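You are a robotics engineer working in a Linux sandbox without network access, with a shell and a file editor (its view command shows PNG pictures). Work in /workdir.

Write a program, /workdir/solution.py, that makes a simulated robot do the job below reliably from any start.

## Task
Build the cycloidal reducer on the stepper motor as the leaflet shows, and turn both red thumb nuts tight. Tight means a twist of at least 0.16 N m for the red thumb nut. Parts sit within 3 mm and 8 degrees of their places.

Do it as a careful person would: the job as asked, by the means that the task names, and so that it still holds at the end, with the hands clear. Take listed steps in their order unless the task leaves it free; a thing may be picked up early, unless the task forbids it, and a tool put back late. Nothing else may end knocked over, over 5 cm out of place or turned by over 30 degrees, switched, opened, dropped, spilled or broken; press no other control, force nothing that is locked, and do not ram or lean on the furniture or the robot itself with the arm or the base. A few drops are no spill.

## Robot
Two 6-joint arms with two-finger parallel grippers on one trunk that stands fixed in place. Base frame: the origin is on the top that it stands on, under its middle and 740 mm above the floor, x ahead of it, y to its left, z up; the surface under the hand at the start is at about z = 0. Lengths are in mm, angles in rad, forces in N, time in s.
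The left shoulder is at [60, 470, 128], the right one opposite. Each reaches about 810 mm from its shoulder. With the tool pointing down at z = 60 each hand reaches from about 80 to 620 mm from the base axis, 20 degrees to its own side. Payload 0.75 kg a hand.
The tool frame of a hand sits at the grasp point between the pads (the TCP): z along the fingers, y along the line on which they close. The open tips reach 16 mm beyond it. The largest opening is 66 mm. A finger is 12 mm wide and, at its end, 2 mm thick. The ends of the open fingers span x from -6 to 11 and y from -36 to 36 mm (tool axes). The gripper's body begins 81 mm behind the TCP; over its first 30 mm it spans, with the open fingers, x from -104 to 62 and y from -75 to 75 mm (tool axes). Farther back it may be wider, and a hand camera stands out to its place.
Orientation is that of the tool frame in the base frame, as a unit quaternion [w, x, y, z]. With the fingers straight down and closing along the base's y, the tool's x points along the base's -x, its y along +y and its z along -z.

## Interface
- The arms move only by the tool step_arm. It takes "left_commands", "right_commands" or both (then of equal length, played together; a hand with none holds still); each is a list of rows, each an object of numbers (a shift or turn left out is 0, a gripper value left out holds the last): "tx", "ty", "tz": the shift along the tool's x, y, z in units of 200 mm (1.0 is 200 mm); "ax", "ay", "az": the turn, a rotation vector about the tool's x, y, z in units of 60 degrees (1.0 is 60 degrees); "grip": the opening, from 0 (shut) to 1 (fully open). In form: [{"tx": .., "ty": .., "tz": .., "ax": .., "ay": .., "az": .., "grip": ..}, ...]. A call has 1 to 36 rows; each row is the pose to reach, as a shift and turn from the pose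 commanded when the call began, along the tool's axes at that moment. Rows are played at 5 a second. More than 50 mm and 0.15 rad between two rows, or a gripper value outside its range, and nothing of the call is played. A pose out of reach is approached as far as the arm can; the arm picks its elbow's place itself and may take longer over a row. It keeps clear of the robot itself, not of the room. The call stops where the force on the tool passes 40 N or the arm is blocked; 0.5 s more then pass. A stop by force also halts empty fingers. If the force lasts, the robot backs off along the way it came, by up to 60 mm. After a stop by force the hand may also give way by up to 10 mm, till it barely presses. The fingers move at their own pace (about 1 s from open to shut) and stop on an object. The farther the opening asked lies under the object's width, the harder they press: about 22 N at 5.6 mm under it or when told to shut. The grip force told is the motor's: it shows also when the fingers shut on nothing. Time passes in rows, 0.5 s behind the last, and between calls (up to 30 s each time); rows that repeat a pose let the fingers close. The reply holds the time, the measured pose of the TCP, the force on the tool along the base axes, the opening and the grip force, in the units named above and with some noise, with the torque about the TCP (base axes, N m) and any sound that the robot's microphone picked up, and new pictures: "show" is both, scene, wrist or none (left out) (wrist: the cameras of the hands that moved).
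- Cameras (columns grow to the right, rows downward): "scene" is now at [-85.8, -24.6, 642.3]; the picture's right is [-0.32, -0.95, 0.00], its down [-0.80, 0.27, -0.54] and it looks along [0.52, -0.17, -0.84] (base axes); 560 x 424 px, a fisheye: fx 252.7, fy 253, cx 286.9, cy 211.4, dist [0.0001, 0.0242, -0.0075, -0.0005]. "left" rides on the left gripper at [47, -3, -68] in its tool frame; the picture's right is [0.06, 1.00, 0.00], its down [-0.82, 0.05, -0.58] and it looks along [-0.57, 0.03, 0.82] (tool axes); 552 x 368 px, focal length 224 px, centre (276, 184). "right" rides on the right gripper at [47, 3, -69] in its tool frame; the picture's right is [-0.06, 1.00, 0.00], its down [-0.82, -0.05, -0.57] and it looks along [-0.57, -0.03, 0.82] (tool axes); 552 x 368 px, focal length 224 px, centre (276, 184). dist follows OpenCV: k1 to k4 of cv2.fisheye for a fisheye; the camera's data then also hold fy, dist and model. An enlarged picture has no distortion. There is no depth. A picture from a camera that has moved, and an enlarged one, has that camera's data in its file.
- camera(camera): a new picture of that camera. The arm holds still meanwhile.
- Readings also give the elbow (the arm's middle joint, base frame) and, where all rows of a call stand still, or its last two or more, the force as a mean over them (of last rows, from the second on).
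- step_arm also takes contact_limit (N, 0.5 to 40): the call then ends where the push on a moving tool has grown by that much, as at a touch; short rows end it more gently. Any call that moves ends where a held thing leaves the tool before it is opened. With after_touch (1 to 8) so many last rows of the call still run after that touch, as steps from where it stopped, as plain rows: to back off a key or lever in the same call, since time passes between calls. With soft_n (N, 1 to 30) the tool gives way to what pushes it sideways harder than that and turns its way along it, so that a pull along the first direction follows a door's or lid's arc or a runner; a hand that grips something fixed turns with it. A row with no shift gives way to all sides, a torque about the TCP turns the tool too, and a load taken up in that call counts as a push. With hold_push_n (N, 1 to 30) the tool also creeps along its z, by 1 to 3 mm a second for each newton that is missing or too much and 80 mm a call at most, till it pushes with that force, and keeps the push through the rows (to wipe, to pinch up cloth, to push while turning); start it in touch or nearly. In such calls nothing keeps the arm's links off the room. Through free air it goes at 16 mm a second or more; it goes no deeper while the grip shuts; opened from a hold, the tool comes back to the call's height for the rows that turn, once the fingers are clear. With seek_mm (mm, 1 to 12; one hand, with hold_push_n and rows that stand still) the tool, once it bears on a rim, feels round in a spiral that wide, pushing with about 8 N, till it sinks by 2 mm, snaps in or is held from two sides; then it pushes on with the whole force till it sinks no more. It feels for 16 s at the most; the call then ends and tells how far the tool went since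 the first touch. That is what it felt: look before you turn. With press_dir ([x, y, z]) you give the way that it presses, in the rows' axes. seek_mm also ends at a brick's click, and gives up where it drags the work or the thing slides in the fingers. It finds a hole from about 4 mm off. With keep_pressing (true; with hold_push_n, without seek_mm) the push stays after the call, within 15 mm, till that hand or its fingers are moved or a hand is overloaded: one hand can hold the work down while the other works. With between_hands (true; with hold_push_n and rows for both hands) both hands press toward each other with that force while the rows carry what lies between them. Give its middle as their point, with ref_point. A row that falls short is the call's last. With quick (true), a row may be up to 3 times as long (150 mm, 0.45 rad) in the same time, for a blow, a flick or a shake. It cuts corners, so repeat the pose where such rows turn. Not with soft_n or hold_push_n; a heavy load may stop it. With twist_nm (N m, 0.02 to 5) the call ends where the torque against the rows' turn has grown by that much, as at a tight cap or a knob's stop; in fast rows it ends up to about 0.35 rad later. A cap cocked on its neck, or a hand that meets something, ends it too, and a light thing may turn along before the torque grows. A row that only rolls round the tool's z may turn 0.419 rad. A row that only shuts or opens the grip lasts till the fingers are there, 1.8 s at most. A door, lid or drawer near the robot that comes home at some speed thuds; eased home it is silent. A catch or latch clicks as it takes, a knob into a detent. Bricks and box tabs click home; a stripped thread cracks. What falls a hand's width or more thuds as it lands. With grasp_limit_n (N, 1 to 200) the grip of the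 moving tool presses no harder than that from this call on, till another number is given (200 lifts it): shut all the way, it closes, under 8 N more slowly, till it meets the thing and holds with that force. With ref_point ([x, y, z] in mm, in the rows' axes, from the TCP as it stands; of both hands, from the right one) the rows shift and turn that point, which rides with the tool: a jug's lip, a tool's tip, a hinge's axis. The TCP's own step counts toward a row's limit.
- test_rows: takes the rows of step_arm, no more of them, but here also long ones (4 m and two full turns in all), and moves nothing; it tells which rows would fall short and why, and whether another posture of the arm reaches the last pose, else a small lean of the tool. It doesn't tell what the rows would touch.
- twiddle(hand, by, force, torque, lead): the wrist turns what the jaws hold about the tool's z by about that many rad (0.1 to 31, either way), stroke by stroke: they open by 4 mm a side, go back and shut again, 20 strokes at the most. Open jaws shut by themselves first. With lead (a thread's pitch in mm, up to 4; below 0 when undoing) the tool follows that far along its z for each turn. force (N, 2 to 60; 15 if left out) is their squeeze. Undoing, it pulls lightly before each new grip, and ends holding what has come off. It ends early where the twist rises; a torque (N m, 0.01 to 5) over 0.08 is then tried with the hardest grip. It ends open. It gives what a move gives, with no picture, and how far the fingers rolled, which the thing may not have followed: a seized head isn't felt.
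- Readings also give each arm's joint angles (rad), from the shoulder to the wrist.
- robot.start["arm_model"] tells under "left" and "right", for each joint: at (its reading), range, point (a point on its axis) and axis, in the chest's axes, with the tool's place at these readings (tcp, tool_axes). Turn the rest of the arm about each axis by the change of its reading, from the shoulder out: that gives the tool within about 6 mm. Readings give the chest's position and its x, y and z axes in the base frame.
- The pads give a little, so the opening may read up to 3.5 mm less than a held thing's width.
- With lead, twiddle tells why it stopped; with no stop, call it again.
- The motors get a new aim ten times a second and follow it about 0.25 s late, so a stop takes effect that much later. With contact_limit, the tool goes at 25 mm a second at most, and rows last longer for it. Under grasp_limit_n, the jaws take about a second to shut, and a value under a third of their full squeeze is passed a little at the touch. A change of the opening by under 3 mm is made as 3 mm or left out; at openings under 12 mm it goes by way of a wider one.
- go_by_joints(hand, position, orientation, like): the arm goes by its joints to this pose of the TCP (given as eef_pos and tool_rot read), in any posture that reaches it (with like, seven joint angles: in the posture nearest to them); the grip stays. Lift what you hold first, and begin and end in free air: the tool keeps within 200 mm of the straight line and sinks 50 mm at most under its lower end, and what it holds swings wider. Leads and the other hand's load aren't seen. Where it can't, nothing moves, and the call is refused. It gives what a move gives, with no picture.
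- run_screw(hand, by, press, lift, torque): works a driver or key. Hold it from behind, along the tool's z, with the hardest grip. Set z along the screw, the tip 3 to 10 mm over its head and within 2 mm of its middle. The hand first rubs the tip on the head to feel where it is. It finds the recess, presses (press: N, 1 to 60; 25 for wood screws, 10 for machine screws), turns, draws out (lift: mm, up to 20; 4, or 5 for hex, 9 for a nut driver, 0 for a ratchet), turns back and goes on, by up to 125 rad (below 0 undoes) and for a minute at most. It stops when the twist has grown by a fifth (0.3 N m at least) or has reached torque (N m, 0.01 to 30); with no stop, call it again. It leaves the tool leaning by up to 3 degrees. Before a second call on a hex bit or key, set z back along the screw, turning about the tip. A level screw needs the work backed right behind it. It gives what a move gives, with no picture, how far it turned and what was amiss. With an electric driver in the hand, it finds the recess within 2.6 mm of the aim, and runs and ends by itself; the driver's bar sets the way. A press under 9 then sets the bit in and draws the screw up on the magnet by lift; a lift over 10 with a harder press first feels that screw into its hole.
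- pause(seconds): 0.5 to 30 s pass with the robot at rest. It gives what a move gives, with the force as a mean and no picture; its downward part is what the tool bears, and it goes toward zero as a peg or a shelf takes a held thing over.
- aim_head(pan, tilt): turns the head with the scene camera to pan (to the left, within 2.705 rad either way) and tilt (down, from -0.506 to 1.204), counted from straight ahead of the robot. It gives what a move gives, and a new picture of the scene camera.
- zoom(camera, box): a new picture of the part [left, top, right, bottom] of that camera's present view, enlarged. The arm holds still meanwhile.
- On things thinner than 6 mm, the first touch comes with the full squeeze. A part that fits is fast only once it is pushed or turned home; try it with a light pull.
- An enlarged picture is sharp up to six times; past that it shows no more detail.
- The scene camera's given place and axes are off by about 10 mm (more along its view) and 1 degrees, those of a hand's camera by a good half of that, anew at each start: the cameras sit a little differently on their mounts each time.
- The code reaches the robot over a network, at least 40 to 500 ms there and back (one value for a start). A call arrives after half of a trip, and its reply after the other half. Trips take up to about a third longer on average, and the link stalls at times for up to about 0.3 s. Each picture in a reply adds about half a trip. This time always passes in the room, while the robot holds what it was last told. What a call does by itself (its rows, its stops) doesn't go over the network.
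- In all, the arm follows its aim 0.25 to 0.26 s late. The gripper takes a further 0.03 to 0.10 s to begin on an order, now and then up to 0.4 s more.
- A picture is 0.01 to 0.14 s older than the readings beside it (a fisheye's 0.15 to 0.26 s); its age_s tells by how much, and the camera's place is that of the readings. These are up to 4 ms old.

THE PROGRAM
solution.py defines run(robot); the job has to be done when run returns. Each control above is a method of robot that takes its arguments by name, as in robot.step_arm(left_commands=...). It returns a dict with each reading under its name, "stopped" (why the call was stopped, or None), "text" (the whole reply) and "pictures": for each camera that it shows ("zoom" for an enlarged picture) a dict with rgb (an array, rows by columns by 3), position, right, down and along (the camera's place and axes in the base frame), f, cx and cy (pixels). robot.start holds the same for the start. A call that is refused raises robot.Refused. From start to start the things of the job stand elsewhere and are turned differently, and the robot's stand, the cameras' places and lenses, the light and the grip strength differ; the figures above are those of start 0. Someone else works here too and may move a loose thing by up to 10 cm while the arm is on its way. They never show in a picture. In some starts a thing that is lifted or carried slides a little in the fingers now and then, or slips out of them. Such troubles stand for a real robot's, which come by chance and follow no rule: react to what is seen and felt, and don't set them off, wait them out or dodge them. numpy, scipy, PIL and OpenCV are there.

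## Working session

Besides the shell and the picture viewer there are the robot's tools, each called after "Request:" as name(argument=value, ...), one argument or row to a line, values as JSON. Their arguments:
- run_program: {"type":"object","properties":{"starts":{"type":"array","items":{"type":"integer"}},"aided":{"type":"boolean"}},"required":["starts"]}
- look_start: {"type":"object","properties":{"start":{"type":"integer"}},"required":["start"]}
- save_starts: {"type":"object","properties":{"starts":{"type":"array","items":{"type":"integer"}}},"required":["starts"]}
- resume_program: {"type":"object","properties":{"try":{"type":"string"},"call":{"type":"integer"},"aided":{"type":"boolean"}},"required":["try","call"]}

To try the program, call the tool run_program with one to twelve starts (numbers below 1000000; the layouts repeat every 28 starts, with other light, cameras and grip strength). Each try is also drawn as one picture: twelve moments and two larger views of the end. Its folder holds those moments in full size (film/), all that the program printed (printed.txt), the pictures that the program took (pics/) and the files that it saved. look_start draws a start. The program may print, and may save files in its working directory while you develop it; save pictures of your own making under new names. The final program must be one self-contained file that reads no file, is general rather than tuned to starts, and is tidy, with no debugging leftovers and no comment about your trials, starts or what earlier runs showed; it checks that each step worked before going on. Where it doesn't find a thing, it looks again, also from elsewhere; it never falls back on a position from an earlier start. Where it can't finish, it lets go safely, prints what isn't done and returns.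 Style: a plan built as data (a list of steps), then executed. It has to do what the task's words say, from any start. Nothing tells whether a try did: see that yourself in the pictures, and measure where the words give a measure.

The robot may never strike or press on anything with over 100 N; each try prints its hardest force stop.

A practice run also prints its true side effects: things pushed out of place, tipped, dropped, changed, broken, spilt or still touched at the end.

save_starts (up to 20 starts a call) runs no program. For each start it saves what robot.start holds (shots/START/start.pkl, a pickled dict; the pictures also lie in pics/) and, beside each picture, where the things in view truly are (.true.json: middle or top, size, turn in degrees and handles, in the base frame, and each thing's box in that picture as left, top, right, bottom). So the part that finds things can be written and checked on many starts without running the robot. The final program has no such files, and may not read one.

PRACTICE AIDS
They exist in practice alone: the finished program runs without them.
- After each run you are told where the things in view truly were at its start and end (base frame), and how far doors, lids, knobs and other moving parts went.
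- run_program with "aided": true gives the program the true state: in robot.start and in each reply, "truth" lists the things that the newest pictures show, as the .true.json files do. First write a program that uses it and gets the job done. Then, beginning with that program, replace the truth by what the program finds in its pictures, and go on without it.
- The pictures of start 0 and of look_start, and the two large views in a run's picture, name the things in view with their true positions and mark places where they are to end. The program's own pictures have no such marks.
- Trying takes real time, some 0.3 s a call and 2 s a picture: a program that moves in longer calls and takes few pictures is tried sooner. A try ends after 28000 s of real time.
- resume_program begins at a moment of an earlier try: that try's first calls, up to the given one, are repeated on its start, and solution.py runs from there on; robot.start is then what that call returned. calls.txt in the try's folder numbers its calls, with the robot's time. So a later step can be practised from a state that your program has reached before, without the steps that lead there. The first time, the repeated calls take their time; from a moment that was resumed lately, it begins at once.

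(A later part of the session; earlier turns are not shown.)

```bash
cd /workdir && ls && ls src dev && wc -l src/*.py
```

```text
build.py
dev
mont.py
pics
runs
shots
showtruth.py
solution.py
src
start0
dev:
006_start2.pkl
006_start3.pkl
006_start8.pkl
_r.py
calib.pkl
draw.py
ed.py
fitlib.py
head.py
kin.py
lg.sh
lib.py
m1.pkl
m1.py
m2.pkl
m2.py
m3.pkl
m3.py
m4.py
resume.py
show.py
sim.py
st.py
t1.py
t10.py
t11.py
t12.py
t12b.py
t13.py
t14.py
t15.py
t16.py
t17.py
t18.py
t19.py
t2.py
t20.py
t21.py
t3.py
t4.py
t5.py
t6.py
t7.py
t8.py
t9.py
x0.py
x1.py
x2.py
x3.py
x4.py
x5.py
x6.py
x7.py

src:
a_geom.py
b_shapes.py
c_vision.py
d_arm.py
e_bench.py
f_hand.py
g_job.py
h_plan.py
   95 src/a_geom.py
  171 src/b_shapes.py
  167 src/c_vision.py
  218 src/d_arm.py
  154 src/e_bench.py
  352 src/f_hand.py
  256 src/g_job.py
   18 src/h_plan.py
 1431 total
```

```bash
cd /workdir && cat src/a_geom.py src/b_shapes.py src/c_vision.py
```

```text
"""Builds the cycloidal reducer on the stepper motor and turns both thumb nuts tight.

The head camera finds the parts.  Everything fine is measured by fitting the parts' edges in the
picture of the working hand, because the arms' own readings are off by millimetres and degrees.
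Poses are 4x4 matrices; lengths are in mm, angles in rad.
"""
from collections import namedtuple

import cv2
import numpy as np
from scipy.spatial import ConvexHull
from scipy.spatial.transform import Rotation

TURN = 2 * np.pi
UP = np.array([0.0, 0.0, 1.0])


class Trouble(Exception):
    """An attempt did not work; another one may."""


# ---------------------------------------------------------------- poses

def rot(vector):
    return cv2.Rodrigues(np.asarray(vector, float))[0]


def rotvec(matrix):
    return Rotation.from_matrix(matrix[:3, :3]).as_rotvec()


def pose(place=(0, 0, 0), turn=(0, 0, 0)):
    """A pose from a place and a rotation matrix or vector."""
    out = np.eye(4)
    out[:3, :3] = turn if np.ndim(turn) == 2 else rot(turn)
    out[:3, 3] = place
    return out


def vector(T):
    return np.r_[T[:3, 3], rotvec(T)]


def spin(angle):
    return pose(turn=(0, 0, angle))


def inv(T):
    return pose(-T[:3, :3].T @ T[:3, 3], T[:3, :3].T)


def carry(T, points):
    return np.asarray(points, float) @ T[:3, :3].T + T[:3, 3]


def unit(v):
    return v / (np.linalg.norm(v, axis=-1, keepdims=True) + 1e-12)


def wrap(angle, period=TURN):
    return (angle + period / 2) % period - period / 2


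def heading(T):
    return np.arctan2(T[1, 0], T[0, 0])


def swing(a, b):
    """The shortest rotation that takes direction a to direction b."""
    axis = np.cross(a, b)
    return rot(unit(axis) * np.arctan2(np.linalg.norm(axis), np.dot(a, b)))


def slant(T):
    return np.arccos(np.clip(T[2, 2], -1, 1))


def ring(radius, count):
    angles = np.arange(count) * TURN / count
    return radius * np.c_[np.cos(angles), np.sin(angles)]


def grid(*axes):
    return np.stack(np.meshgrid(*axes, indexing="ij"), -1).reshape(-1, len(axes)).astype(float)


def span(half, step):
    count = int(round(half / step))
    return np.arange(-count, count + 1) * step


def downward(place, yaw):
    """The tool pose with the fingers straight down and the hand camera looking towards yaw."""
    return pose(place, rot((0, 0, yaw)) @ np.diag([-1.0, 1.0, -1.0]))


# ---------------------------------------------------------------- shapes

class Shape:
    """A part made of upright pieces.

    rods: (x, y, foot z, top z, foot radius, top radius); rims: (x, y, z, radius) circles that show;
    slabs: (outline, foot z, top z); lines: (from, to) marks.  pitch is the spacing of edge points.
    """

    def __init__(self, rods=(), rims=(), slabs=(), lines=(), pitch=1.5, clear=False, outline_only=False):
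        self.rods, self.slabs, self.pitch = list(rods), list(slabs), pitch
        self.clear, self.outline_only = clear, outline_only
        self.fixed = []
        for x, y, z, radius in rims:
            arc = ring(radius, max(10, int(TURN * radius / pitch)))
            self.fixed.append((np.c_[arc + (x, y), np.full(len(arc), z)],
                               np.c_[-arc[:, 1], arc[:, 0], np.zeros(len(arc))]))
        for a, b in np.asarray(lines, float):
            points = np.linspace(a, b, int(np.linalg.norm(b - a) / pitch) + 3)[1:-1]
            self.fixed.append((points, np.tile(b - a, (len(points), 1))))
        self.stencils = []
        for outline, _, _ in self.slabs:
            stencil = np.zeros((800, 800), np.uint8)
            cv2.fillPoly(stencil, [np.round(outline * 5 + 400).astype(np.int32)], 1)
            self.stencils.append((cv2.distanceTransform(1 - stencil, cv2.DIST_L2, 3)
                                  - cv2.distanceTransform(stencil, cv2.DIST_L2, 3)) / 5)

    def edges(self, eye):
        """Points and directions of the edges that an eye at this place sees."""
        pieces = list(self.fixed)
        for x, y, z0, z1, r0, r1 in self.rods:
            towards = eye[:2] - (x, y)
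            taper = (r1 - r0) / (z1 - z0)
            cosine = (r0 + taper * (eye[2] - z0)) / (np.hypot(*towards) + 1e-9)
            count = int((z1 - z0) / self.pitch)
            if abs(cosine) < 0.9 and count > 1:
                part = (np.arange(count) + 0.5) / count
                for side in (1, -1):
                    angle = np.arctan2(towards[1], towards[0]) + side * np.arccos(cosine)
                    out = np.array([np.cos(angle), np.sin(angle)])
                    pieces.append((np.c_[(x, y) + (r0 + (r1 - r0) * part)[:, None] * out, z0 + (z1 - z0) * part],
                                   np.tile([*(taper * out), 1], (count, 1))))
        for outline, z0, z1 in self.slabs:
            along = np.roll(outline, -1, 0) - outline
            middle = outline + along / 2
            near = ((eye[:2] - middle) * np.c_[along[:, 1], -along[:, 0]]).sum(1) > 0
            for z, keep in ((z0, near), (z1, ~near | (not self.outline_only))):
                pieces.append((np.c_[middle[keep], np.full(keep.sum(), z)], np.c_[along[keep], np.zeros(keep.sum())]))
        points, directions = (np.vstack(column) for column in zip(*pieces))
        seen = ~self.hides(points, eye, -0.08)
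        return points[seen], unit(directions[seen])

    def hides(self, points, eye, margin):
        """Which of the points this shape, grown by margin, hides from the eye."""
        ray = eye - points
        hidden = np.zeros(len(points), bool)
        for x, y, z0, z1, r0, r1 in self.rods:
            enter = np.maximum((z0 - margin - points[:, 2]) / ray[:, 2], 0)
            leave = (z1 + margin - points[:, 2]) / ray[:, 2]
            off = points[:, :2] - (x, y)
            t = np.clip(-(off * ray[:, :2]).sum(1) / ((ray[:, :2] ** 2).sum(1) + 1e-9), enter, np.maximum(enter, leave))
            radius = np.interp(points[:, 2] + t * ray[:, 2], (z0, z1), (r0, r1))
            hidden |= (leave > enter) & (np.linalg.norm(off + t[:, None] * ray[:, :2], axis=1) < radius + margin)
        for (_, z0, z1), stencil in zip(self.slabs, self.stencils):
            for z in () if self.clear else (z0 + 0.1, (z0 + z1) / 2, z1 - 0.1):
                t = (z - points[:, 2]) / ray[:, 2]
                cell = np.clip(np.round((points[:, :2] + t[:, None] * ray[:, :2]) * 5 + 400), 0, 799).astype(int)
                hidden |= (t > 0) & (stencil[cell[:, 1], cell[:, 0]] < (margin if margin > 0 else -0.3))
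        return hidden


class Hull:
    """A convex body."""

    def __init__(self, corners):
        self.planes = ConvexHull(corners).equations

    def hides(self, points, eye, margin):
        depth = points @ self.planes[:, :3].T + self.planes[:, 3] - margin
        rate = (eye - points) @ self.planes[:, :3].T + 1e-9
        t = -depth / rate
        return np.where(rate < 0, t, 0).max(1).clip(0) < np.where(rate > 0, t, 1).min(1).clip(None, 1)


def eared_outline(radius):
    """The outline of the motor's plate and of the cover: a circle with two ears on the y axis."""
    angles = np.linspace(0, 1.04, 25)
    quarter = [radius * np.c_[np.cos(angles), np.sin(angles)]]
    for corner, count in (((12.77, 61.04), 11), ((6.9, 66.81), 4), ((0, 66.81), 3)):
        quarter.append(np.linspace(quarter[-1][-1], corner, count + 1)[1:])
    quarter = np.vstack(quarter)
    half = np.vstack([quarter[:-1], quarter[:0:-1] * (-1, 1)])
    return np.vstack([half, -half])


def lobed_outline():
    """The disc's cycloid, with a lobe on the x axis."""
    t = np.arange(144) * TURN / 144
    path = PIN_CIRCLE * np.exp(1j * t) + CAM_OFFSET * np.exp(7j * t)
    normal = PIN_CIRCLE * np.exp(1j * t) + 7 * CAM_OFFSET * np.exp(7j * t)
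    edge = path - 7.0 * normal / abs(normal)
    return np.c_[edge.real, edge.imag]


# The motor's frame has its origin on the shaft, in the plate's top face, and its x axis through pin 0.
PLATE_HEIGHT = 60.0
PIN_CIRCLE, CAM_OFFSET = 38.0, 3.0
PINS = ring(PIN_CIRCLE, 7)
POSTS = np.array([[0.0, 56.0], [0.0, -56.0]])
HOLES = ring(21.0, 6)
PIN_TOP, CAM_TOP, SHAFT_TOP, POST_TOP, STUD_TOP = 17.9, 19.0, 33.9, 25.9, 37.9

MOTOR = Shape(
    rods=[rod for x, y in PINS for rod in ((x, y, 0, 16.2, 3, 3), (x, y, 16.2, PIN_TOP, 3, 2.06))]
    + [rod for x, y in POSTS for rod in ((x, y, 0, POST_TOP, 6, 6), (x, y, POST_TOP, 36, 2.92, 2.92),
                                         (x, y, 36, STUD_TOP, 2.92, 1.94))]
    + [(CAM_OFFSET, 0, 0, 17.55, 8, 8), (CAM_OFFSET, 0, 17.55, CAM_TOP, 8, 7.27),
       (0, 0, CAM_TOP, 32, 4, 4), (0, 0, 32, SHAFT_TOP, 4, 3.05)],
    rims=[rim for x, y in PINS for rim in ((x, y, 0, 3), (x, y, PIN_TOP, 2.06))]
    + [rim for x, y in POSTS for rim in ((x, y, 0, 6), (x, y, POST_TOP, 6), (x, y, STUD_TOP, 1.94))]
    + [(CAM_OFFSET, 0, 0, 8), (CAM_OFFSET, 0, CAM_TOP, 7.27), (0, 0, SHAFT_TOP, 3.05)],
    slabs=[(eared_outline(48.74), -5.58, -0.65)], outline_only=True)
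ROLLER = Shape(rods=[(0, 0, 0.3, 15.7, 6.45, 6.45)], rims=[(0, 0, 0.3, 6.45), (0, 0, 15.7, 6.45), (0, 0, 15.7, 3.6)], pitch=0.5)
NUT = Shape(rods=[(0, 0, 0, 4, 8.3, 8.3), (0, 0, 4, 13, 10.75, 10.75)],
            rims=[(0, 0, 0, 8.3), (0, 0, 4, 10.75), (0, 0, 13, 10.75), (0, 0, 13, 3.3)], pitch=0.6)
DISC = Shape(rods=[(0, 0, 9.8, 20, 13, 13)], slabs=[(lobed_outline(), 0, 9.8)],
             rims=[(0, 0, 20, 13), (0, 0, 20, 8.64)] + [(x, y, 9.8, 6.93) for x, y in HOLES])
FLANGE = Shape(rods=[(0, 0, 17, 22, 27, 27), (0, 0, 22, 47, 12, 12)] + [(x, y, 0, 17, 3.2, 3.2) for x, y in HOLES],
               rims=[(0, 0, 17, 27), (0, 0, 22, 27), (0, 0, 22, 12), (0, 0, 47, 12), (0, 0, 47, 4.73)]
               + [(x, y, 0, 3.2) for x, y in HOLES], pitch=1.0)
COVER = Shape(rods=[(0, 0, 4, 15.75, 18.7, 18.7)], slabs=[(eared_outline(47), 0, 4)], clear=True, pitch=1.0,
              rims=[(0, 0, 4, 18.7), (0, 0, 15.75, 18.7), (0, 0, 15.75, 12.7)] + [(x, y, 4, 3.8) for x, y in POSTS])

# The leaflet's frame has its origin in the middle of its lower edge; z runs up the sheet, which leans back.
SHEET_LEAN, SHEET_HALF, SHEET_TOP = 0.5, 210.0, 300.0
SHEET = Shape(lines=[((0, -SHEET_HALF, z), (0, SHEET_HALF, z)) for z in (0, 10, 141)]
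              + [((0, y, 10), (0, y, 271)) for y in (-SHEET_HALF, -200, -100, 0, 100, 200, SHEET_HALF)], pitch=6)

# The tool's frame has its z axis along the fingers; their tips are TIP_REACH beyond its origin.
TIP_REACH, TIP_MIDDLE = 16.0, 3.3


def fingertips(gap):
    """The edges of the fingertips that stand out in the hand's picture, in the tool's frame."""
    outer, near, far = np.array([[4.81, 2.64, 0], [4.81, -0.1, 0], [-4.81, -0.1, 0]]) + (TIP_MIDDLE, gap / 2, TIP_REACH)
    lines = np.array([(outer, outer + (6.15, 13.14, -30)), (near, far), (far, far + (-10.59, 3.03, -30))])
    return Shape(lines=np.vstack([lines, lines * (1, -1, 1)]), pitch=1.0)


def finger_corners(gap, heights):
    """Points round one finger at these heights above its tip."""
    h, along, across = grid(heights, np.linspace(0, 1, 5), (0, 1)).T
    back = np.interp(h, (0, 70, 86), (-4.8, -31, -31))
    front = np.interp(h, (0, 48, 60, 86), (4.8, 14.7, 25, 25))
    inner, outer = np.interp(h, (0, 30, 86), (0, 3, 3)), np.interp(h, (0, 48, 86), (2.6, 23.6, 24.5))
    return np.c_[TIP_MIDDLE + back + (front - back) * along, gap / 2 + inner + (outer - inner) * across, TIP_REACH - h]


def finger_hulls(gap):
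    pieces = [finger_corners(gap, heights) for heights in ((0, 30, 48), (48, 60, 70, 76))]
    return [Hull(corners * (1, side, 1)) for corners in pieces for side in (1, -1)]


def hand_points(gap):
    """Points on the fingers, their rail, the cameras and the wrist."""
    finger = finger_corners(gap, np.r_[0:40:4, 40:86:9])
    boxes = [grid(np.linspace(*xs, nx), np.linspace(-y, y, ny), TIP_REACH - np.array(heights))
             for xs, nx, y, ny, heights in (((-36, 35), 6, 79, 12, (84, 122)), ((35, 68), 3, 14, 3, (80, 112)),
                                            ((-116, -36), 7, 26, 4, (105, 158)), ((-42, 42), 3, 42, 3, (170, 235)))]
    return np.vstack([finger, finger * (1, -1, 1), *boxes])

# ---------------------------------------------------------------- pictures

class View:
    """One picture with its camera."""

    def __init__(self, picture):
        self.picture = picture
        self.rgb = np.asarray(picture["rgb"])
        axes = np.c_[picture["right"], picture["down"], picture["along"]]
        self.given = self.pose = pose(picture["position"], Rotation.from_matrix(axes).as_matrix())
        self.f = picture["f"]
        self.centre = np.array([picture["cx"], picture["cy"]]) - 0.5
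        self.size = np.array(self.rgb.shape[1::-1])
        self.tone = self.rgb.astype(np.float32)
        self.fields, self.colours = {}, None

    def project(self, points):
        """Pixels of points in the camera's frame."""
        flat = points[..., :2] / np.maximum(points[..., 2:], 1e-3)
        if self.picture.get("model") == "fisheye":
            radius = np.linalg.norm(flat, axis=-1, keepdims=True) + 1e-9
            angle = np.arctan(radius)
            flat = flat / radius * angle * np.polyval([*self.picture["dist"][::-1], 1], angle ** 2)
        return flat * self.f + self.centre

    def rays(self, pixels):
        flat = (np.asarray(pixels, float) - self.centre) / self.f
        return np.concatenate([flat, np.ones_like(flat[..., :1])], -1)

    def shows(self, pixels, border=3):
        return ((pixels > border) & (pixels < self.size - 1 - border)).all(-1)

    def box(self, points, aspect=1.0):
        """A box, at most sixfold enlarged, round these points of the world."""
        pixels = self.project(carry(inv(self.pose), points)) + 0.5
        half = max(np.ptp(pixels[:, 0]) / aspect, np.ptp(pixels[:, 1]), self.size[1] / 6) / 2 * np.array([aspect, 1])
        middle = (pixels.min(0) + pixels.max(0)) / 2
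        return np.round(np.r_[np.maximum(middle - half, 0), np.minimum(middle + half, self.size)]).astype(int).tolist()

    def patches(self, hues, least_colour=0.42):
        """The pixels of each strongly coloured patch whose hue, in degrees, lies in this range."""
        if self.colours is None:
            smooth = cv2.GaussianBlur(self.tone, (0, 0), 1.0)
            light = smooth.sum(2)
            self.colours = cv2.split(cv2.cvtColor(smooth / np.median(smooth[light >= np.median(light)], 0), cv2.COLOR_RGB2HSV))
        hue, colour, value = self.colours
        mask = ((hue - hues[0]) % 360 < hues[1] - hues[0]) & (colour > least_colour) & (value > 0.15)
        count, labels = cv2.connectedComponents(cv2.morphologyEx(mask.astype(np.uint8), cv2.MORPH_OPEN, np.ones((2, 2))))
        return [np.argwhere(labels == label)[:, ::-1] - 0.5 for label in range(1, count)]

    def ground(self, pixels, height=0.0):
        """Where the lines of sight through these pixels reach this height."""
        rays = self.rays(pixels) @ self.pose[:3, :3].T
        return self.pose[:3, 3] + rays * (height - self.pose[2, 3]) / np.minimum(rays[..., 2:], -1e-3)

    def field(self, blur):
        """How clearly an edge runs through each pixel, with its doubled angle, as two channels."""
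        if blur not in self.fields:
            smooth = cv2.GaussianBlur(self.tone, (0, 0), 1.0)
            gx, gy = cv2.Sobel(smooth, -1, 1, 0) / 8, cv2.Sobel(smooth, -1, 0, 1) / 8
            xx, yy, xy = (gx * gx).sum(2), (gy * gy).sum(2), (gx * gy).sum(2)
            field = np.dstack([xx - yy, 2 * xy]) / (xx + yy + 6 * np.median(xx + yy) + 0.5)[..., None]
            self.fields[blur] = cv2.GaussianBlur(field, (0, 0), blur)
        return self.fields[blur]

    def outline(self, shape, T, blockers=()):
        """The shape's edge points in sight at pose T, with their pixels and their normals in the picture."""
        points, directions = shape.edges(inv(T)[:3, 3])
        seen = np.ones(len(points), bool)
        for body, B, margin in blockers:
            seen &= ~body.hides(carry(inv(B) @ T, points), inv(B)[:3, 3], margin)
        points, directions = points[seen], directions[seen]
        pixels = self.project(carry(T, points))
        along = unit(self.project(carry(T, points + 0.01 * directions)) - pixels)
        return points, pixels, np.c_[along[:, 1], -along[:, 0]]

    def scan(self, shape, T, shifts, blockers=(), blur=1.5, most=260):
        """How well the picture's edges match the shape at T after each of these shifts."""
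        points, _, normals = self.outline(shape, T, blockers)
        every = max(1, len(points) // most)
        points, normals = carry(T, points[::every]), normals[::every]
        doubled = np.c_[normals[:, 0] ** 2 - normals[:, 1] ** 2, 2 * normals[:, 0] * normals[:, 1]].astype(np.float32)
        scores = np.zeros(len(shifts))
        for first in range(0, len(shifts) if len(points) else 0, 4000):
            pixels = self.project(points + shifts[first:first + 4000, None]).astype(np.float32)
            found = cv2.remap(self.field(blur), pixels, None, cv2.INTER_LINEAR)
            scores[first:first + 4000] = (found * doubled).sum(2).mean(1)
        return scores

    def nearest_edges(self, pixels, normals, reach):
        """For each pixel, how far along its normal an edge lies, and how clear that edge is (0 to 1)."""
        steps = np.arange(-reach - 1, reach + 1.01, 0.5)
        line = pixels[:, None] + steps[:, None] * normals[:, None]
        across = np.c_[-normals[:, 1], normals[:, 0]][:, None]
        profile = np.mean([cv2.remap(self.tone, (line + k * across).astype(np.float32), None, cv2.INTER_LINEAR,
                                     borderMode=cv2.BORDER_REPLICATE) for k in (-1.5, -0.5, 0.5, 1.5)], 0)
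        slope, steps = np.linalg.norm(profile[:, 4:] - profile[:, :-4], axis=2), steps[2:-2]
        peak = np.zeros(slope.shape, bool)
        peak[:, 1:-1] = (slope[:, 1:-1] >= slope[:, 2:]) & (slope[:, 1:-1] > slope[:, :-2])
        merit = peak * slope ** 0.7 * np.exp(-0.5 * (steps / (0.6 * reach)) ** 2)
        best, row = np.clip(merit.argmax(1), 1, len(steps) - 2), np.arange(len(pixels))
        before, at, after = slope[row, best - 1], slope[row, best], slope[row, best + 1]
        offset = steps[best] + 0.25 * np.clip((before - after) / np.minimum(before - 2 * at + after, -1e-6), -2, 2)
        return offset, np.clip((at - 4) / 14, 0, 1) * peak[row, best]

    def fit(self, shape, T, blockers=(), spread=(5, 5, 5, 0.1, 0.1, 0.1), reaches=(7, 5, 3.5, 2.5, 2, 2), prior=None):
        """Moves the shape from pose T onto the picture's edges.

        spread tells how far the pose may be from the prior one, along and about the shape's own axes.
        """
        prior = T if prior is None else prior
        stiffness = np.diag(1 / np.square(spread))
        for reach in reaches:
            points, pixels, normals = self.outline(shape, T, blockers)
            inside = self.shows(pixels)
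            if inside.sum() < 12:
                return Fit(T, 0.0, 0, np.diag(np.square(spread)))
            points, pixels, normals = points[inside], pixels[inside], normals[inside]
            offset, clarity = self.nearest_edges(pixels, normals, reach)
            goal = pixels + offset[:, None] * normals
            for _ in range(3):
                seen = carry(T, points)
                miss = ((self.project(seen) - goal) * normals).sum(1)
                pull = np.c_[normals, -(normals * seen[:, :2]).sum(1) / seen[:, 2]] * (self.f / seen[:, 2:]) @ T[:3, :3]
                jacobian = np.c_[pull, np.cross(points, pull)]
                weight = clarity / (1 + (miss / (reach / 4)) ** 2) ** 2 / (reach / 3) ** 2
                away = inv(prior) @ T
                information = jacobian.T @ (jacobian * weight[:, None]) + stiffness
                step = -np.linalg.solve(information, jacobian.T @ (weight * miss)
                                        + stiffness @ np.r_[away[:3, 3], rotvec(away)])
                T = T @ pose(step[:3], step[3:])
        hits = (np.minimum(clarity * 3, 1) * (abs(miss) < 0.9)).sum()
        return Fit(T, hits / len(points), hits, np.linalg.inv(information))

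    def search(self, shape, T, blockers=(), far=(8, 8, 8), turns=(0,), spread=(5, 5, 5, 0.1, 0.1, 0.1), tries=3):
        """The best fit within far of pose T (along the shape's own axes), also turned about its axis."""
        step = max(2.5 * T[2, 3] / self.f, max(far) / 16)
        blur = round(max(1.5, 0.6 * step * self.f / T[2, 3]), 0)
        sight = unit(T[:3, 3])
        axes = swing(UP, sight)
        reach = np.linalg.norm(axes.T @ T[:3, :3] * far, axis=1)
        shifts = grid(span(reach[0], step), span(reach[1], step), span(reach[2], 2.5 * step)) @ axes.T
        shifts = shifts[(np.square(shifts @ T[:3, :3] / (np.array(far) + step)).sum(1)) <= 1]
        starts = []
        for turn in turns:
            scores = self.scan(shape, T @ spin(turn), shifts, blockers, blur)
            for _ in range(tries):
                best = scores.argmax()
                starts.append((scores[best], pose(shifts[best]) @ T @ spin(turn)))
                scores[np.linalg.norm(shifts - shifts[best], axis=1) < 3.5 * step] = -1
        starts.sort(key=lambda start: -start[0])
        fits = [self.fit(shape, S, blockers, spread) for _, S in starts[:tries]]
        return max(fits, key=lambda fit: fit.hits * fit.share)


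class Fit:
    """A pose in the camera's frame, the share and number of edge points that agree, and its covariance."""

    def __init__(self, T, share, hits, covariance):
        self.T, self.share, self.hits, self.covariance = T, share, hits, covariance

    def doubt(self, point=(0, 0, 0)):
        """How unsure the sideways place of this point of the shape is."""
        jacobian = np.c_[np.eye(3), np.cross(np.eye(3), point).T][:2]
        return np.sqrt(np.trace(jacobian @ self.covariance @ jacobian.T))
```

```bash
cd /workdir && cat src/d_arm.py src/e_bench.py
```

```text
# ---------------------------------------------------------------- arms

JOINTS = [0, 1, 3, 4, 5, 6]
JOINT_AXES = np.eye(3)[[2, 1, 1, 2, 1, 2]]
STICKY = np.array([True, True, True, False, False, True])       # joints that rest while their command does
FULL_GAP = 66.0
LEAST_BEND = 0.25       # of the elbow
ROOM_BEHIND = 45.0      # how far the upper arm may swing out sideways behind its shoulder


class Linkage:
    """The geometry of one arm, and what its pictures have told about its errors.

    The errors are the shoulder's shift (3), the joints' offsets (6), their sag (3), and the
    camera's shift (3) and turn (3) on its mount.
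    """

    def __init__(self, start, side):
        model = start["arm_model"][side]
        shoulder, elbow, wrist = np.array(model["point"])[[1, 3, 5]]
        self.shoulder = shoulder + start["chest position"]
        self.limits = np.array(model["range"])[JOINTS] + (0.08, -0.08)
        self.upper, self.fore, self.hand = np.linalg.norm([elbow - shoulder, wrist - elbow, model["tcp"] - wrist], axis=1)
        self.signs = np.where(JOINT_AXES[:, 2], np.sign(model["axis"][0][2]), 1)
        q = np.array(model["at"])[JOINTS] * self.signs
        upper = rot(-q[1] * JOINT_AXES[1]) @ rot(-q[0] * UP) @ (elbow - shoulder)
        self.crank = np.arctan2(upper[0], upper[2])
        self.links = np.array([0 * UP, upper * (1, 0, 1), self.fore * UP, 0 * UP, self.hand * UP, 0 * UP])
        self.given_mount = inv(self.nominal(q)) @ View(start["pictures"][side]).pose
        self.errors = np.zeros(18)
        self.doubt = np.diag(np.square([12, 12, 2] + [0.035] * 6 + [0.008] * 3 + [8] * 3 + [0.012] * 3))

    def nominal(self, q):
        """The tool's pose as the robot reckons it."""
        place, axes = self.shoulder, np.eye(3)
        for angle, axis, link in zip(q, JOINT_AXES, self.links):
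            axes = axes @ rot(angle * axis)
            place = place + axes @ link
        return pose(place, axes)

    def loads(self, q):
        """In proportion to the weight that the shoulder, the elbow and the wrist bear."""
        upper, fore, hand = np.sin([q[1] + self.crank, q[1] + q[2], q[1] + q[2] + q[4]])
        return np.array([upper + 0.6 * fore + 0.2 * hand, fore + 0.35 * hand, hand])

    def deflection(self, q, errors):
        deflection = errors[3:9].copy()
        deflection[[1, 2, 4]] += errors[9:12] * self.loads(q)
        return deflection

    def tool(self, q, errors=None):
        """Where the tool truly is at these joint readings."""
        errors = self.errors if errors is None else errors
        return pose(errors[:3]) @ self.nominal(q + self.deflection(q, errors))

    def mount(self, errors=None):
        """The camera's pose in the tool's frame."""
        errors = self.errors if errors is None else errors
        return pose(errors[12:15]) @ self.given_mount @ pose(turn=errors[15:18])

    def posture(self, T):
        """The joint readings for tool pose T, and how far the reach keeps the tool from it."""
        wrist = T[:3, 3] - self.hand * T[:3, 2] - self.shoulder - self.errors[:3]
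        bearing, radius, height = np.arctan2(wrist[1], wrist[0]), np.hypot(*wrist[:2]), wrist[2]
        back = self.crank - np.arcsin(min(0.6, ROOM_BEHIND / self.upper / (abs(np.sin(bearing)) + 1e-6)))
        nearest = self.upper * np.sin(back) + np.sqrt(max(self.fore ** 2 - (height - self.upper * np.cos(back)) ** 2, 0))
        longest = abs(self.upper + self.fore * np.exp(1j * LEAST_BEND))
        reached = np.clip(radius, nearest, np.sqrt(max(longest ** 2 - height ** 2, 0)))
        bend = np.arccos(np.clip((reached ** 2 + height ** 2 - self.upper ** 2 - self.fore ** 2)
                                 / (2 * self.upper * self.fore), -1, 1))
        lean = np.arctan2(reached, height) - np.angle(self.upper + self.fore * np.exp(1j * bend))
        rest = (rot(bearing * UP) @ rot((lean + bend) * JOINT_AXES[1])).T @ T[:3, :3]
        q = np.array([bearing, lean - self.crank, bend + self.crank, np.arctan2(rest[1, 2], rest[0, 2]),
                      np.arccos(np.clip(rest[2, 2], -1, 1)), np.arctan2(rest[2, 1], -rest[2, 0])])
        q -= self.deflection(q - self.deflection(q, self.errors), self.errors)
        within = np.clip(q, *self.limits.T)
        return within, abs(radius - reached) + self.hand * abs(within - q).max()

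    def learn(self, miss, noise):
        """A Kalman step that shrinks miss(errors).  Returns the miss that is left, or None if it is absurd."""
        errors = self.errors
        for _ in range(2):
            now = miss(errors)
            jacobian = np.array([miss(errors + 1e-4 * nudge) - now for nudge in np.eye(18)]).T / 1e-4
            surprise = now + jacobian @ (self.errors - errors)
            weight = np.linalg.inv(jacobian @ self.doubt @ jacobian.T + noise)
            gain = self.doubt @ jacobian.T @ weight
            errors = self.errors - gain @ surprise
        if surprise @ weight @ surprise > 60:
            return None
        self.errors, self.doubt = errors, self.doubt - gain @ jacobian @ self.doubt
        return miss(errors)


class Arm(Linkage):
    """One arm, steered joint by joint.

    A joint stays put until its command leads it far enough to overcome friction and gravity.  These
    leads, one for each sense, are added to the commands and refined by every free move.
    """

    def __init__(self, robot, side):
        super().__init__(robot.start, side)
        self.robot, self.side = robot, side
        self.read(robot.start)
        self.aim, self.in_step = self.q.copy(), False
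        self.opening = FULL_GAP
        self.leads = np.array([[-4.5, -28, -16, -1, -1, -5], [4.5, -6, -1, 1, 1, 5]]) * 1e-3

    def read(self, reply):
        self.q = np.array(reply[self.side + "_joint angles"])[JOINTS] * self.signs
        self.gap = reply[self.side + "_finger_gap"]
        self.force = np.array(reply[self.side + "_force"])
        self.twist = -np.dot(reply[self.side + "_wrist_torque"], self.nominal(self.q)[:3, 2])
        return reply

    def here(self):
        return self.tool(self.q)

    def eye(self):
        return self.here() @ self.mount()

    def ask(self, control, **arguments):
        try:
            return getattr(self.robot, control)(**arguments)
        except self.robot.Refused as refusal:
            raise Trouble("the %s arm refused to move: %s" % (self.side, refusal))

    def jump(self, q):
        """Goes to q in one go through free air; after that the commanded pose is known exactly."""
        T = self.nominal(q)
        x, y, z, w = Rotation.from_matrix(T[:3, :3]).as_quat().tolist()
        self.read(self.ask("go_by_joints", hand=self.side, position=T[:3, 3].tolist(), orientation=[w, x, y, z],
                           like=np.insert(q * self.signs, 2, 0).tolist()))
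        self.aim, self.in_step = q.copy(), True

    def play(self, aims):
        """Commands these joint angles, one set a row."""
        rows, start = [], inv(self.nominal(self.aim))
        for aim in aims:
            step = start @ self.nominal(aim)
            values = [*step[:3, 3] / 200, *rotvec(step) / (np.pi / 3), self.opening / FULL_GAP]
            rows.append(dict(zip(("tx", "ty", "tz", "ax", "ay", "az", "grip"), map(float, values))))
        reply = self.read(self.ask("step_arm", **{self.side + "_commands": rows}))
        self.aim = np.array(aims[-1])
        if reply["stopped"]:
            self.lose_step()
        return reply

    def lose_step(self):
        """After a move that the robot steered itself, the commanded pose is only roughly known."""
        self.aim, self.in_step = self.q.copy(), False

    def regain_step(self):
        if not self.in_step:
            self.jump(self.q + self.lead(self.q, np.zeros(6)))

    def grip(self, opening):
        self.opening = float(np.clip(opening, 0, FULL_GAP))
        self.play([self.aim] * 2)

    def follow(self, corners, pace=30.0, learn=True):
        """Drives the joints straight from corner to corner, by at most pace mm a row."""
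        path = [self.q]
        for corner in corners:
            probes = [self.nominal(q) for q in np.linspace(path[-1], corner, 5)]
            steps = [inv(a) @ b for a, b in zip(probes, probes[1:])]
            count = max(max(np.linalg.norm(step[:3, 3]) / pace, np.linalg.norm(rotvec(step)) / 0.125) for step in steps)
            path += list(np.linspace(path[-1], corner, int(4 * count) + 2)[1:])
        path = np.array(path)
        aims, senses = [self.aim], np.zeros(6)
        for before, q in zip(path, path[1:]):
            senses = np.where(abs(q - before) > 1e-4, np.sign(q - before), senses) * (np.ptp(path, axis=0) > 0.0011)
            aims.append(np.where((senses == 0) & STICKY, aims[-1], q + self.lead(q, senses)))
        aims = aims[1:] + aims[-1:] * (2 if len(aims) > 5 else 1)
        for first in range(0, len(aims), 24):
            if self.play(aims[first:first + 24])["stopped"]:
                raise Trouble("the %s arm was stopped on its way" % self.side)
        if learn:
            short = np.clip(path[-1] - self.q, -0.012, 0.012)
            stuck = abs(self.q - path[0]) < 0.0025
            for row, sense in enumerate((-1, 1)):
                self.leads[row] += short * np.where(STICKY, (senses == sense) * np.where(stuck, 0.7, 0.35), 0.15)

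    def lead(self, q, senses):
        """How far the commands have to lead the joints; lifting the shoulder takes more at long reach."""
        leads = self.leads.copy()
        leads[0, 1] *= 0.14 + 0.86 * self.loads(q)[0]
        return leads.mean(0) + senses * (leads[1] - leads[0]) / 2

    def glide(self, T, learn=True):
        """Moves the tool along a straight line to pose T."""
        start = self.here()
        step = inv(start) @ T
        parts = np.linspace(0, 1, int(np.linalg.norm(step[:3, 3]) / 12) + 2)[1:]
        self.follow([self.posture(start @ pose(step[:3, 3] * part, rotvec(step) * part))[0] for part in parts],
                    12.0, learn)

    def steer(self, point, targets, rolls, depth=0.0, learn=False):
        """Leads a point of the tool's frame through targets of one height, as exactly as the arm can.

        The wrist aims it and takes these rolls, and the shoulder alone lowers it; the stickier joints stay
        as they are.  The shoulder goes on by depth, so that the point sinks in or else presses lightly.
        """
        q, used, corners = self.q.copy(), [1, 3, 4], []
        for target, roll in zip(targets, rolls):
            q[5] = roll
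            for _ in range(2):
                now = carry(self.tool(q), point)
                jacobian = np.array([carry(self.tool(q + 1e-4 * np.eye(6)[joint]), point) - now for joint in used]).T / 1e-4
                q[used] += np.linalg.solve(jacobian, target - now)
            corners.append(q.copy())
        corners = np.array(corners[:1] + corners)
        drop = (self.q[1] - q[1]) * jacobian[2, 0] + depth
        corners[:, 1] = self.q[1]
        corners[1:, 1] -= drop / jacobian[2, 0] * (abs(drop) > 1)
        self.follow(corners, pace=6.0, learn=learn)


# ---------------------------------------------------------------- the bench

class Kind:
    """One sort of part.

    hues: its colour; width and hold: how wide it is where the fingers take it, and how high over its
    foot their tips are then; period: the turn that maps it onto itself (0 if it is round);
    bulk: upright cylinders (x, y, radius, top z) that enclose it.
    """

    def __init__(self, name, shape, count, hues, width, hold, period, bulk):
        self.name, self.shape, self.count, self.hues = name, shape, count, hues
        self.width, self.hold, self.period, self.bulk = width, hold, period, np.array(bulk, float)
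        self.radius, self.height = self.bulk[0, 2], self.bulk[:, 3].max()
        self.middle = np.array([0, 0, self.height / 2])
        self.points = np.vstack([np.c_[ring(r, int(r) + 4) + (x, y), np.zeros(int(r) + 4)] for x, y, r, _ in bulk])

    def square(self, T, yaw):
        """The yaw nearest to this one at which the fingers may meet two of the hub's eight flats."""
        if not self.period:
            return yaw
        step = TURN / np.lcm(8, round(TURN / self.period))
        return yaw + wrap(heading(T) + step / 2 - yaw, step)


ROLLERS = Kind("roller", ROLLER, 7, (30, 48), 13, 6.0, 0, [(0, 0, 6.5, 16)])
DISCS = Kind("lobed disc", DISC, 1, (10, 29), 26, 12.5, TURN / 6, [(0, 0, 34, 10), (0, 0, 13, 20)])
FLANGES = Kind("output flange", FLANGE, 1, (205, 235), 24, 33.0, TURN / 6, [(0, 0, 27, 22), (0, 0, 12, 47)])
COVERS = Kind("cover", COVER, 1, None, 38, 7.0, TURN / 2, [(0, 0, 47, 4), (0, 0, 19, 16)] + [(0, y, 17, 4) for y in (50, -50)])
NUTS = Kind("red thumb nut", NUT, 2, (-15, 9), 22, 4.5, 0, [(0, 0, 11, 13)])
KINDS = (ROLLERS, DISCS, FLANGES, COVERS, NUTS)

MOTOR_BULK = np.array([(0, 0, 49, 0), (0, 50, 18, 0), (0, -50, 18, 0)]
                      + [(x, y, 29, 8 - PLATE_HEIGHT) for x, y in grid((-35, 0, 35), (-35, 0, 35))]
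                      + [(x, y, radius, top) for x, y, _, top, radius, _ in MOTOR.rods])
ROBOT_BULK = np.array([(0, 0, 55, 700), (60, 470, 105, 40), (60, -470, 105, 40), (60, 470, 65, 170), (60, -470, 65, 170)])
LINE_HUES = (48, 64)


class Part:
    """A part and its pose; a fitted part sits on the motor."""

    def __init__(self, kind, T):
        self.kind, self.pose, self.fitted = kind, T, False
        self.off = np.eye(4)        # how a fitted part lies off its place, in the motor's frame

    def middle(self):
        return carry(self.pose, self.kind.middle)


def stand(T, bulk):
    """Upright cylinders given in frame T, in the world."""
    tops = carry(T, bulk[:, [0, 1, 3]])
    return np.c_[tops[:, :2], bulk[:, 2], tops[:, 2]]


class Bench:
    """What is known about the table: the motor, the leaflet, the line that bounds this kit, and the parts."""

    def __init__(self):
        self.motor, self.sheet, self.border = None, None, None
        self.parts = []

    def loose(self, kind):
        return [part for part in self.parts if part.kind is kind and not part.fitted]

    def missing(self):
        return [kind for kind in KINDS if sum(part.kind is kind for part in self.parts) < kind.count]

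    def beyond_line(self, points):
        """How far the points lie on the other kit's side of the yellow line."""
        return points[..., 1] - np.polyval(self.border, points[..., 0])

    def on_sheet(self, eye, points, margin=12):
        """Which of the points lie behind or on the leaflet, seen from the eye."""
        eye, points = carry(inv(self.sheet), eye), carry(inv(self.sheet), points)
        hit = eye + (points - eye) * eye[0] / (eye[0] - points[..., :1])
        return (points[..., 0] > 0) & (abs(hit[..., 1]) < SHEET_HALF + margin) & (hit[..., 2] < SHEET_TOP + margin)

    def room(self, points, ignore=None):
        """The least distance from the points to anything that stands on the table."""
        posts = np.vstack([ROBOT_BULK, stand(self.motor, MOTOR_BULK)]
                          + [stand(part.pose, part.kind.bulk) for part in self.parts if part is not ignore])
        beside = np.hypot(points[:, None, 0] - posts[:, 0], points[:, None, 1] - posts[:, 1]) - posts[:, 2]
        before, across, up = carry(inv(self.sheet), points).T
        leaflet = np.max([-before, abs(across) - SHEET_HALF, up - SHEET_TOP], 0)
        other_kit = np.maximum(35 - self.beyond_line(points), np.minimum(-before - 70, points[:, 2] - 45))
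        return min(np.maximum(beside, points[:, None, 2] - posts[:, 3]).min(), leaflet.min(), other_kit.min())

    def find_sheet(self, view):
        """Finds the leaflet, which stands behind the motor."""
        shifts = grid(np.arange(-150, 150, 3), span(240, 3), [0])
        best = (-1, None)
        for yaw in span(0.2, 0.025):
            guess = pose((self.motor[0, 3] + 230, 0, 0), (0, 0, yaw)) @ pose(turn=(0, SHEET_LEAN, 0))
            scores = view.scan(SHEET, inv(view.pose) @ guess, shifts @ view.pose[:3, :3], blur=2.0, most=120)
            best = max(best, (scores.max(), pose(shifts[scores.argmax()]) @ guess), key=lambda entry: entry[0])
        self.sheet = best[1]
        return best[0]

    def find_border(self, view):
        """Finds the yellow line between this kit and the next one."""
        points = view.ground(max(view.patches(LINE_HUES, 0.3), key=len, default=np.zeros((0, 2))))
        found = len(points) > 100 and np.ptp(points[:, 0]) > 150
        self.border = np.polyfit(points[:, 0], points[:, 1], 1) if found else np.array([0, 420.0])

    def spot(self, view, kind):
        """The places of the loose parts of this kind that the picture shows by their colour, clearest first."""
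        eye, found = view.pose[:3, 3], []
        for pixels in view.patches(kind.hues):
            middle = view.ground(pixels.mean(0), kind.height / 2)
            depth = carry(inv(view.pose), middle)[2]
            share = len(pixels) * (depth / view.f) ** 2 / (np.pi * kind.radius ** 2)
            fitted = any(kind.shape.hides(carry(inv(part.pose), [middle]), carry(inv(part.pose), eye), 5)[0]
                         for part in self.parts if part.fitted and part.kind is kind)
            if (0.2 < share < 4 and depth < 900 and self.beyond_line(middle) < 10 and not fitted
                    and not self.on_sheet(eye, middle) and view.shows(pixels, 1).all()):
                found.append((share, middle * (1, 1, 0)))
        return [place for _, place in sorted(found, key=lambda entry: -entry[0])]

    def knows(self, kind, place):
        return any(np.linalg.norm(part.pose[:2, 3] - place[:2]) < kind.radius + 14 for part in self.loose(kind))

    def notice(self, view, within):
        """Adds the coloured parts that the picture shows and that are not known yet."""
        for kind in KINDS:
            for place in self.spot(view, kind)[:kind.count] if kind.hues else ():
                if not self.knows(kind, place) and np.linalg.norm((place - view.pose[:3, 3])[:2]) < within:
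                    self.parts.append(Part(kind, pose(place)))

    def notice_cover(self, views):
        if COVERS in self.missing():
            share, T = max(map(self.find_cover, views), key=lambda found: found[0])
            if share > 0.6:
                self.parts.append(Part(COVERS, pose(T[:3, 3] * (1, 1, 0), (0, 0, heading(T)))))

    def find_cover(self, view):
        """The best fit of the clear cover anywhere on the table in this picture, with its pose."""
        eye, camera = view.pose[:3, 3], inv(view.pose)
        centre = view.ground(view.size / 2)
        places = centre + grid(span(330, 3), span(330, 3), [0])
        places = places[view.shows(view.project(carry(camera, places)), 10) & ~self.on_sheet(eye, places)
                        & (self.beyond_line(places) < 0) & (np.linalg.norm(places - self.motor[:3, 3], axis=1) > 100)]
        scores = view.scan(COVER, camera @ pose(centre), (places - centre) @ camera[:3, :3].T, blur=2.0, most=130)
        fits = []
        for _ in range(4):
            place = places[scores.argmax()]
            scores[np.linalg.norm(places - place, axis=1) < 30] = -1
            fits.append(view.search(COVER, camera @ pose(place), far=(5, 5, 1), turns=np.arange(16) * np.pi / 16,
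                                    spread=(5, 5, 3, 0.01, 0.01, 0.2), tries=1))
        best = max(fits, key=lambda fit: fit.share)
        return best.share, view.pose @ best.T
```

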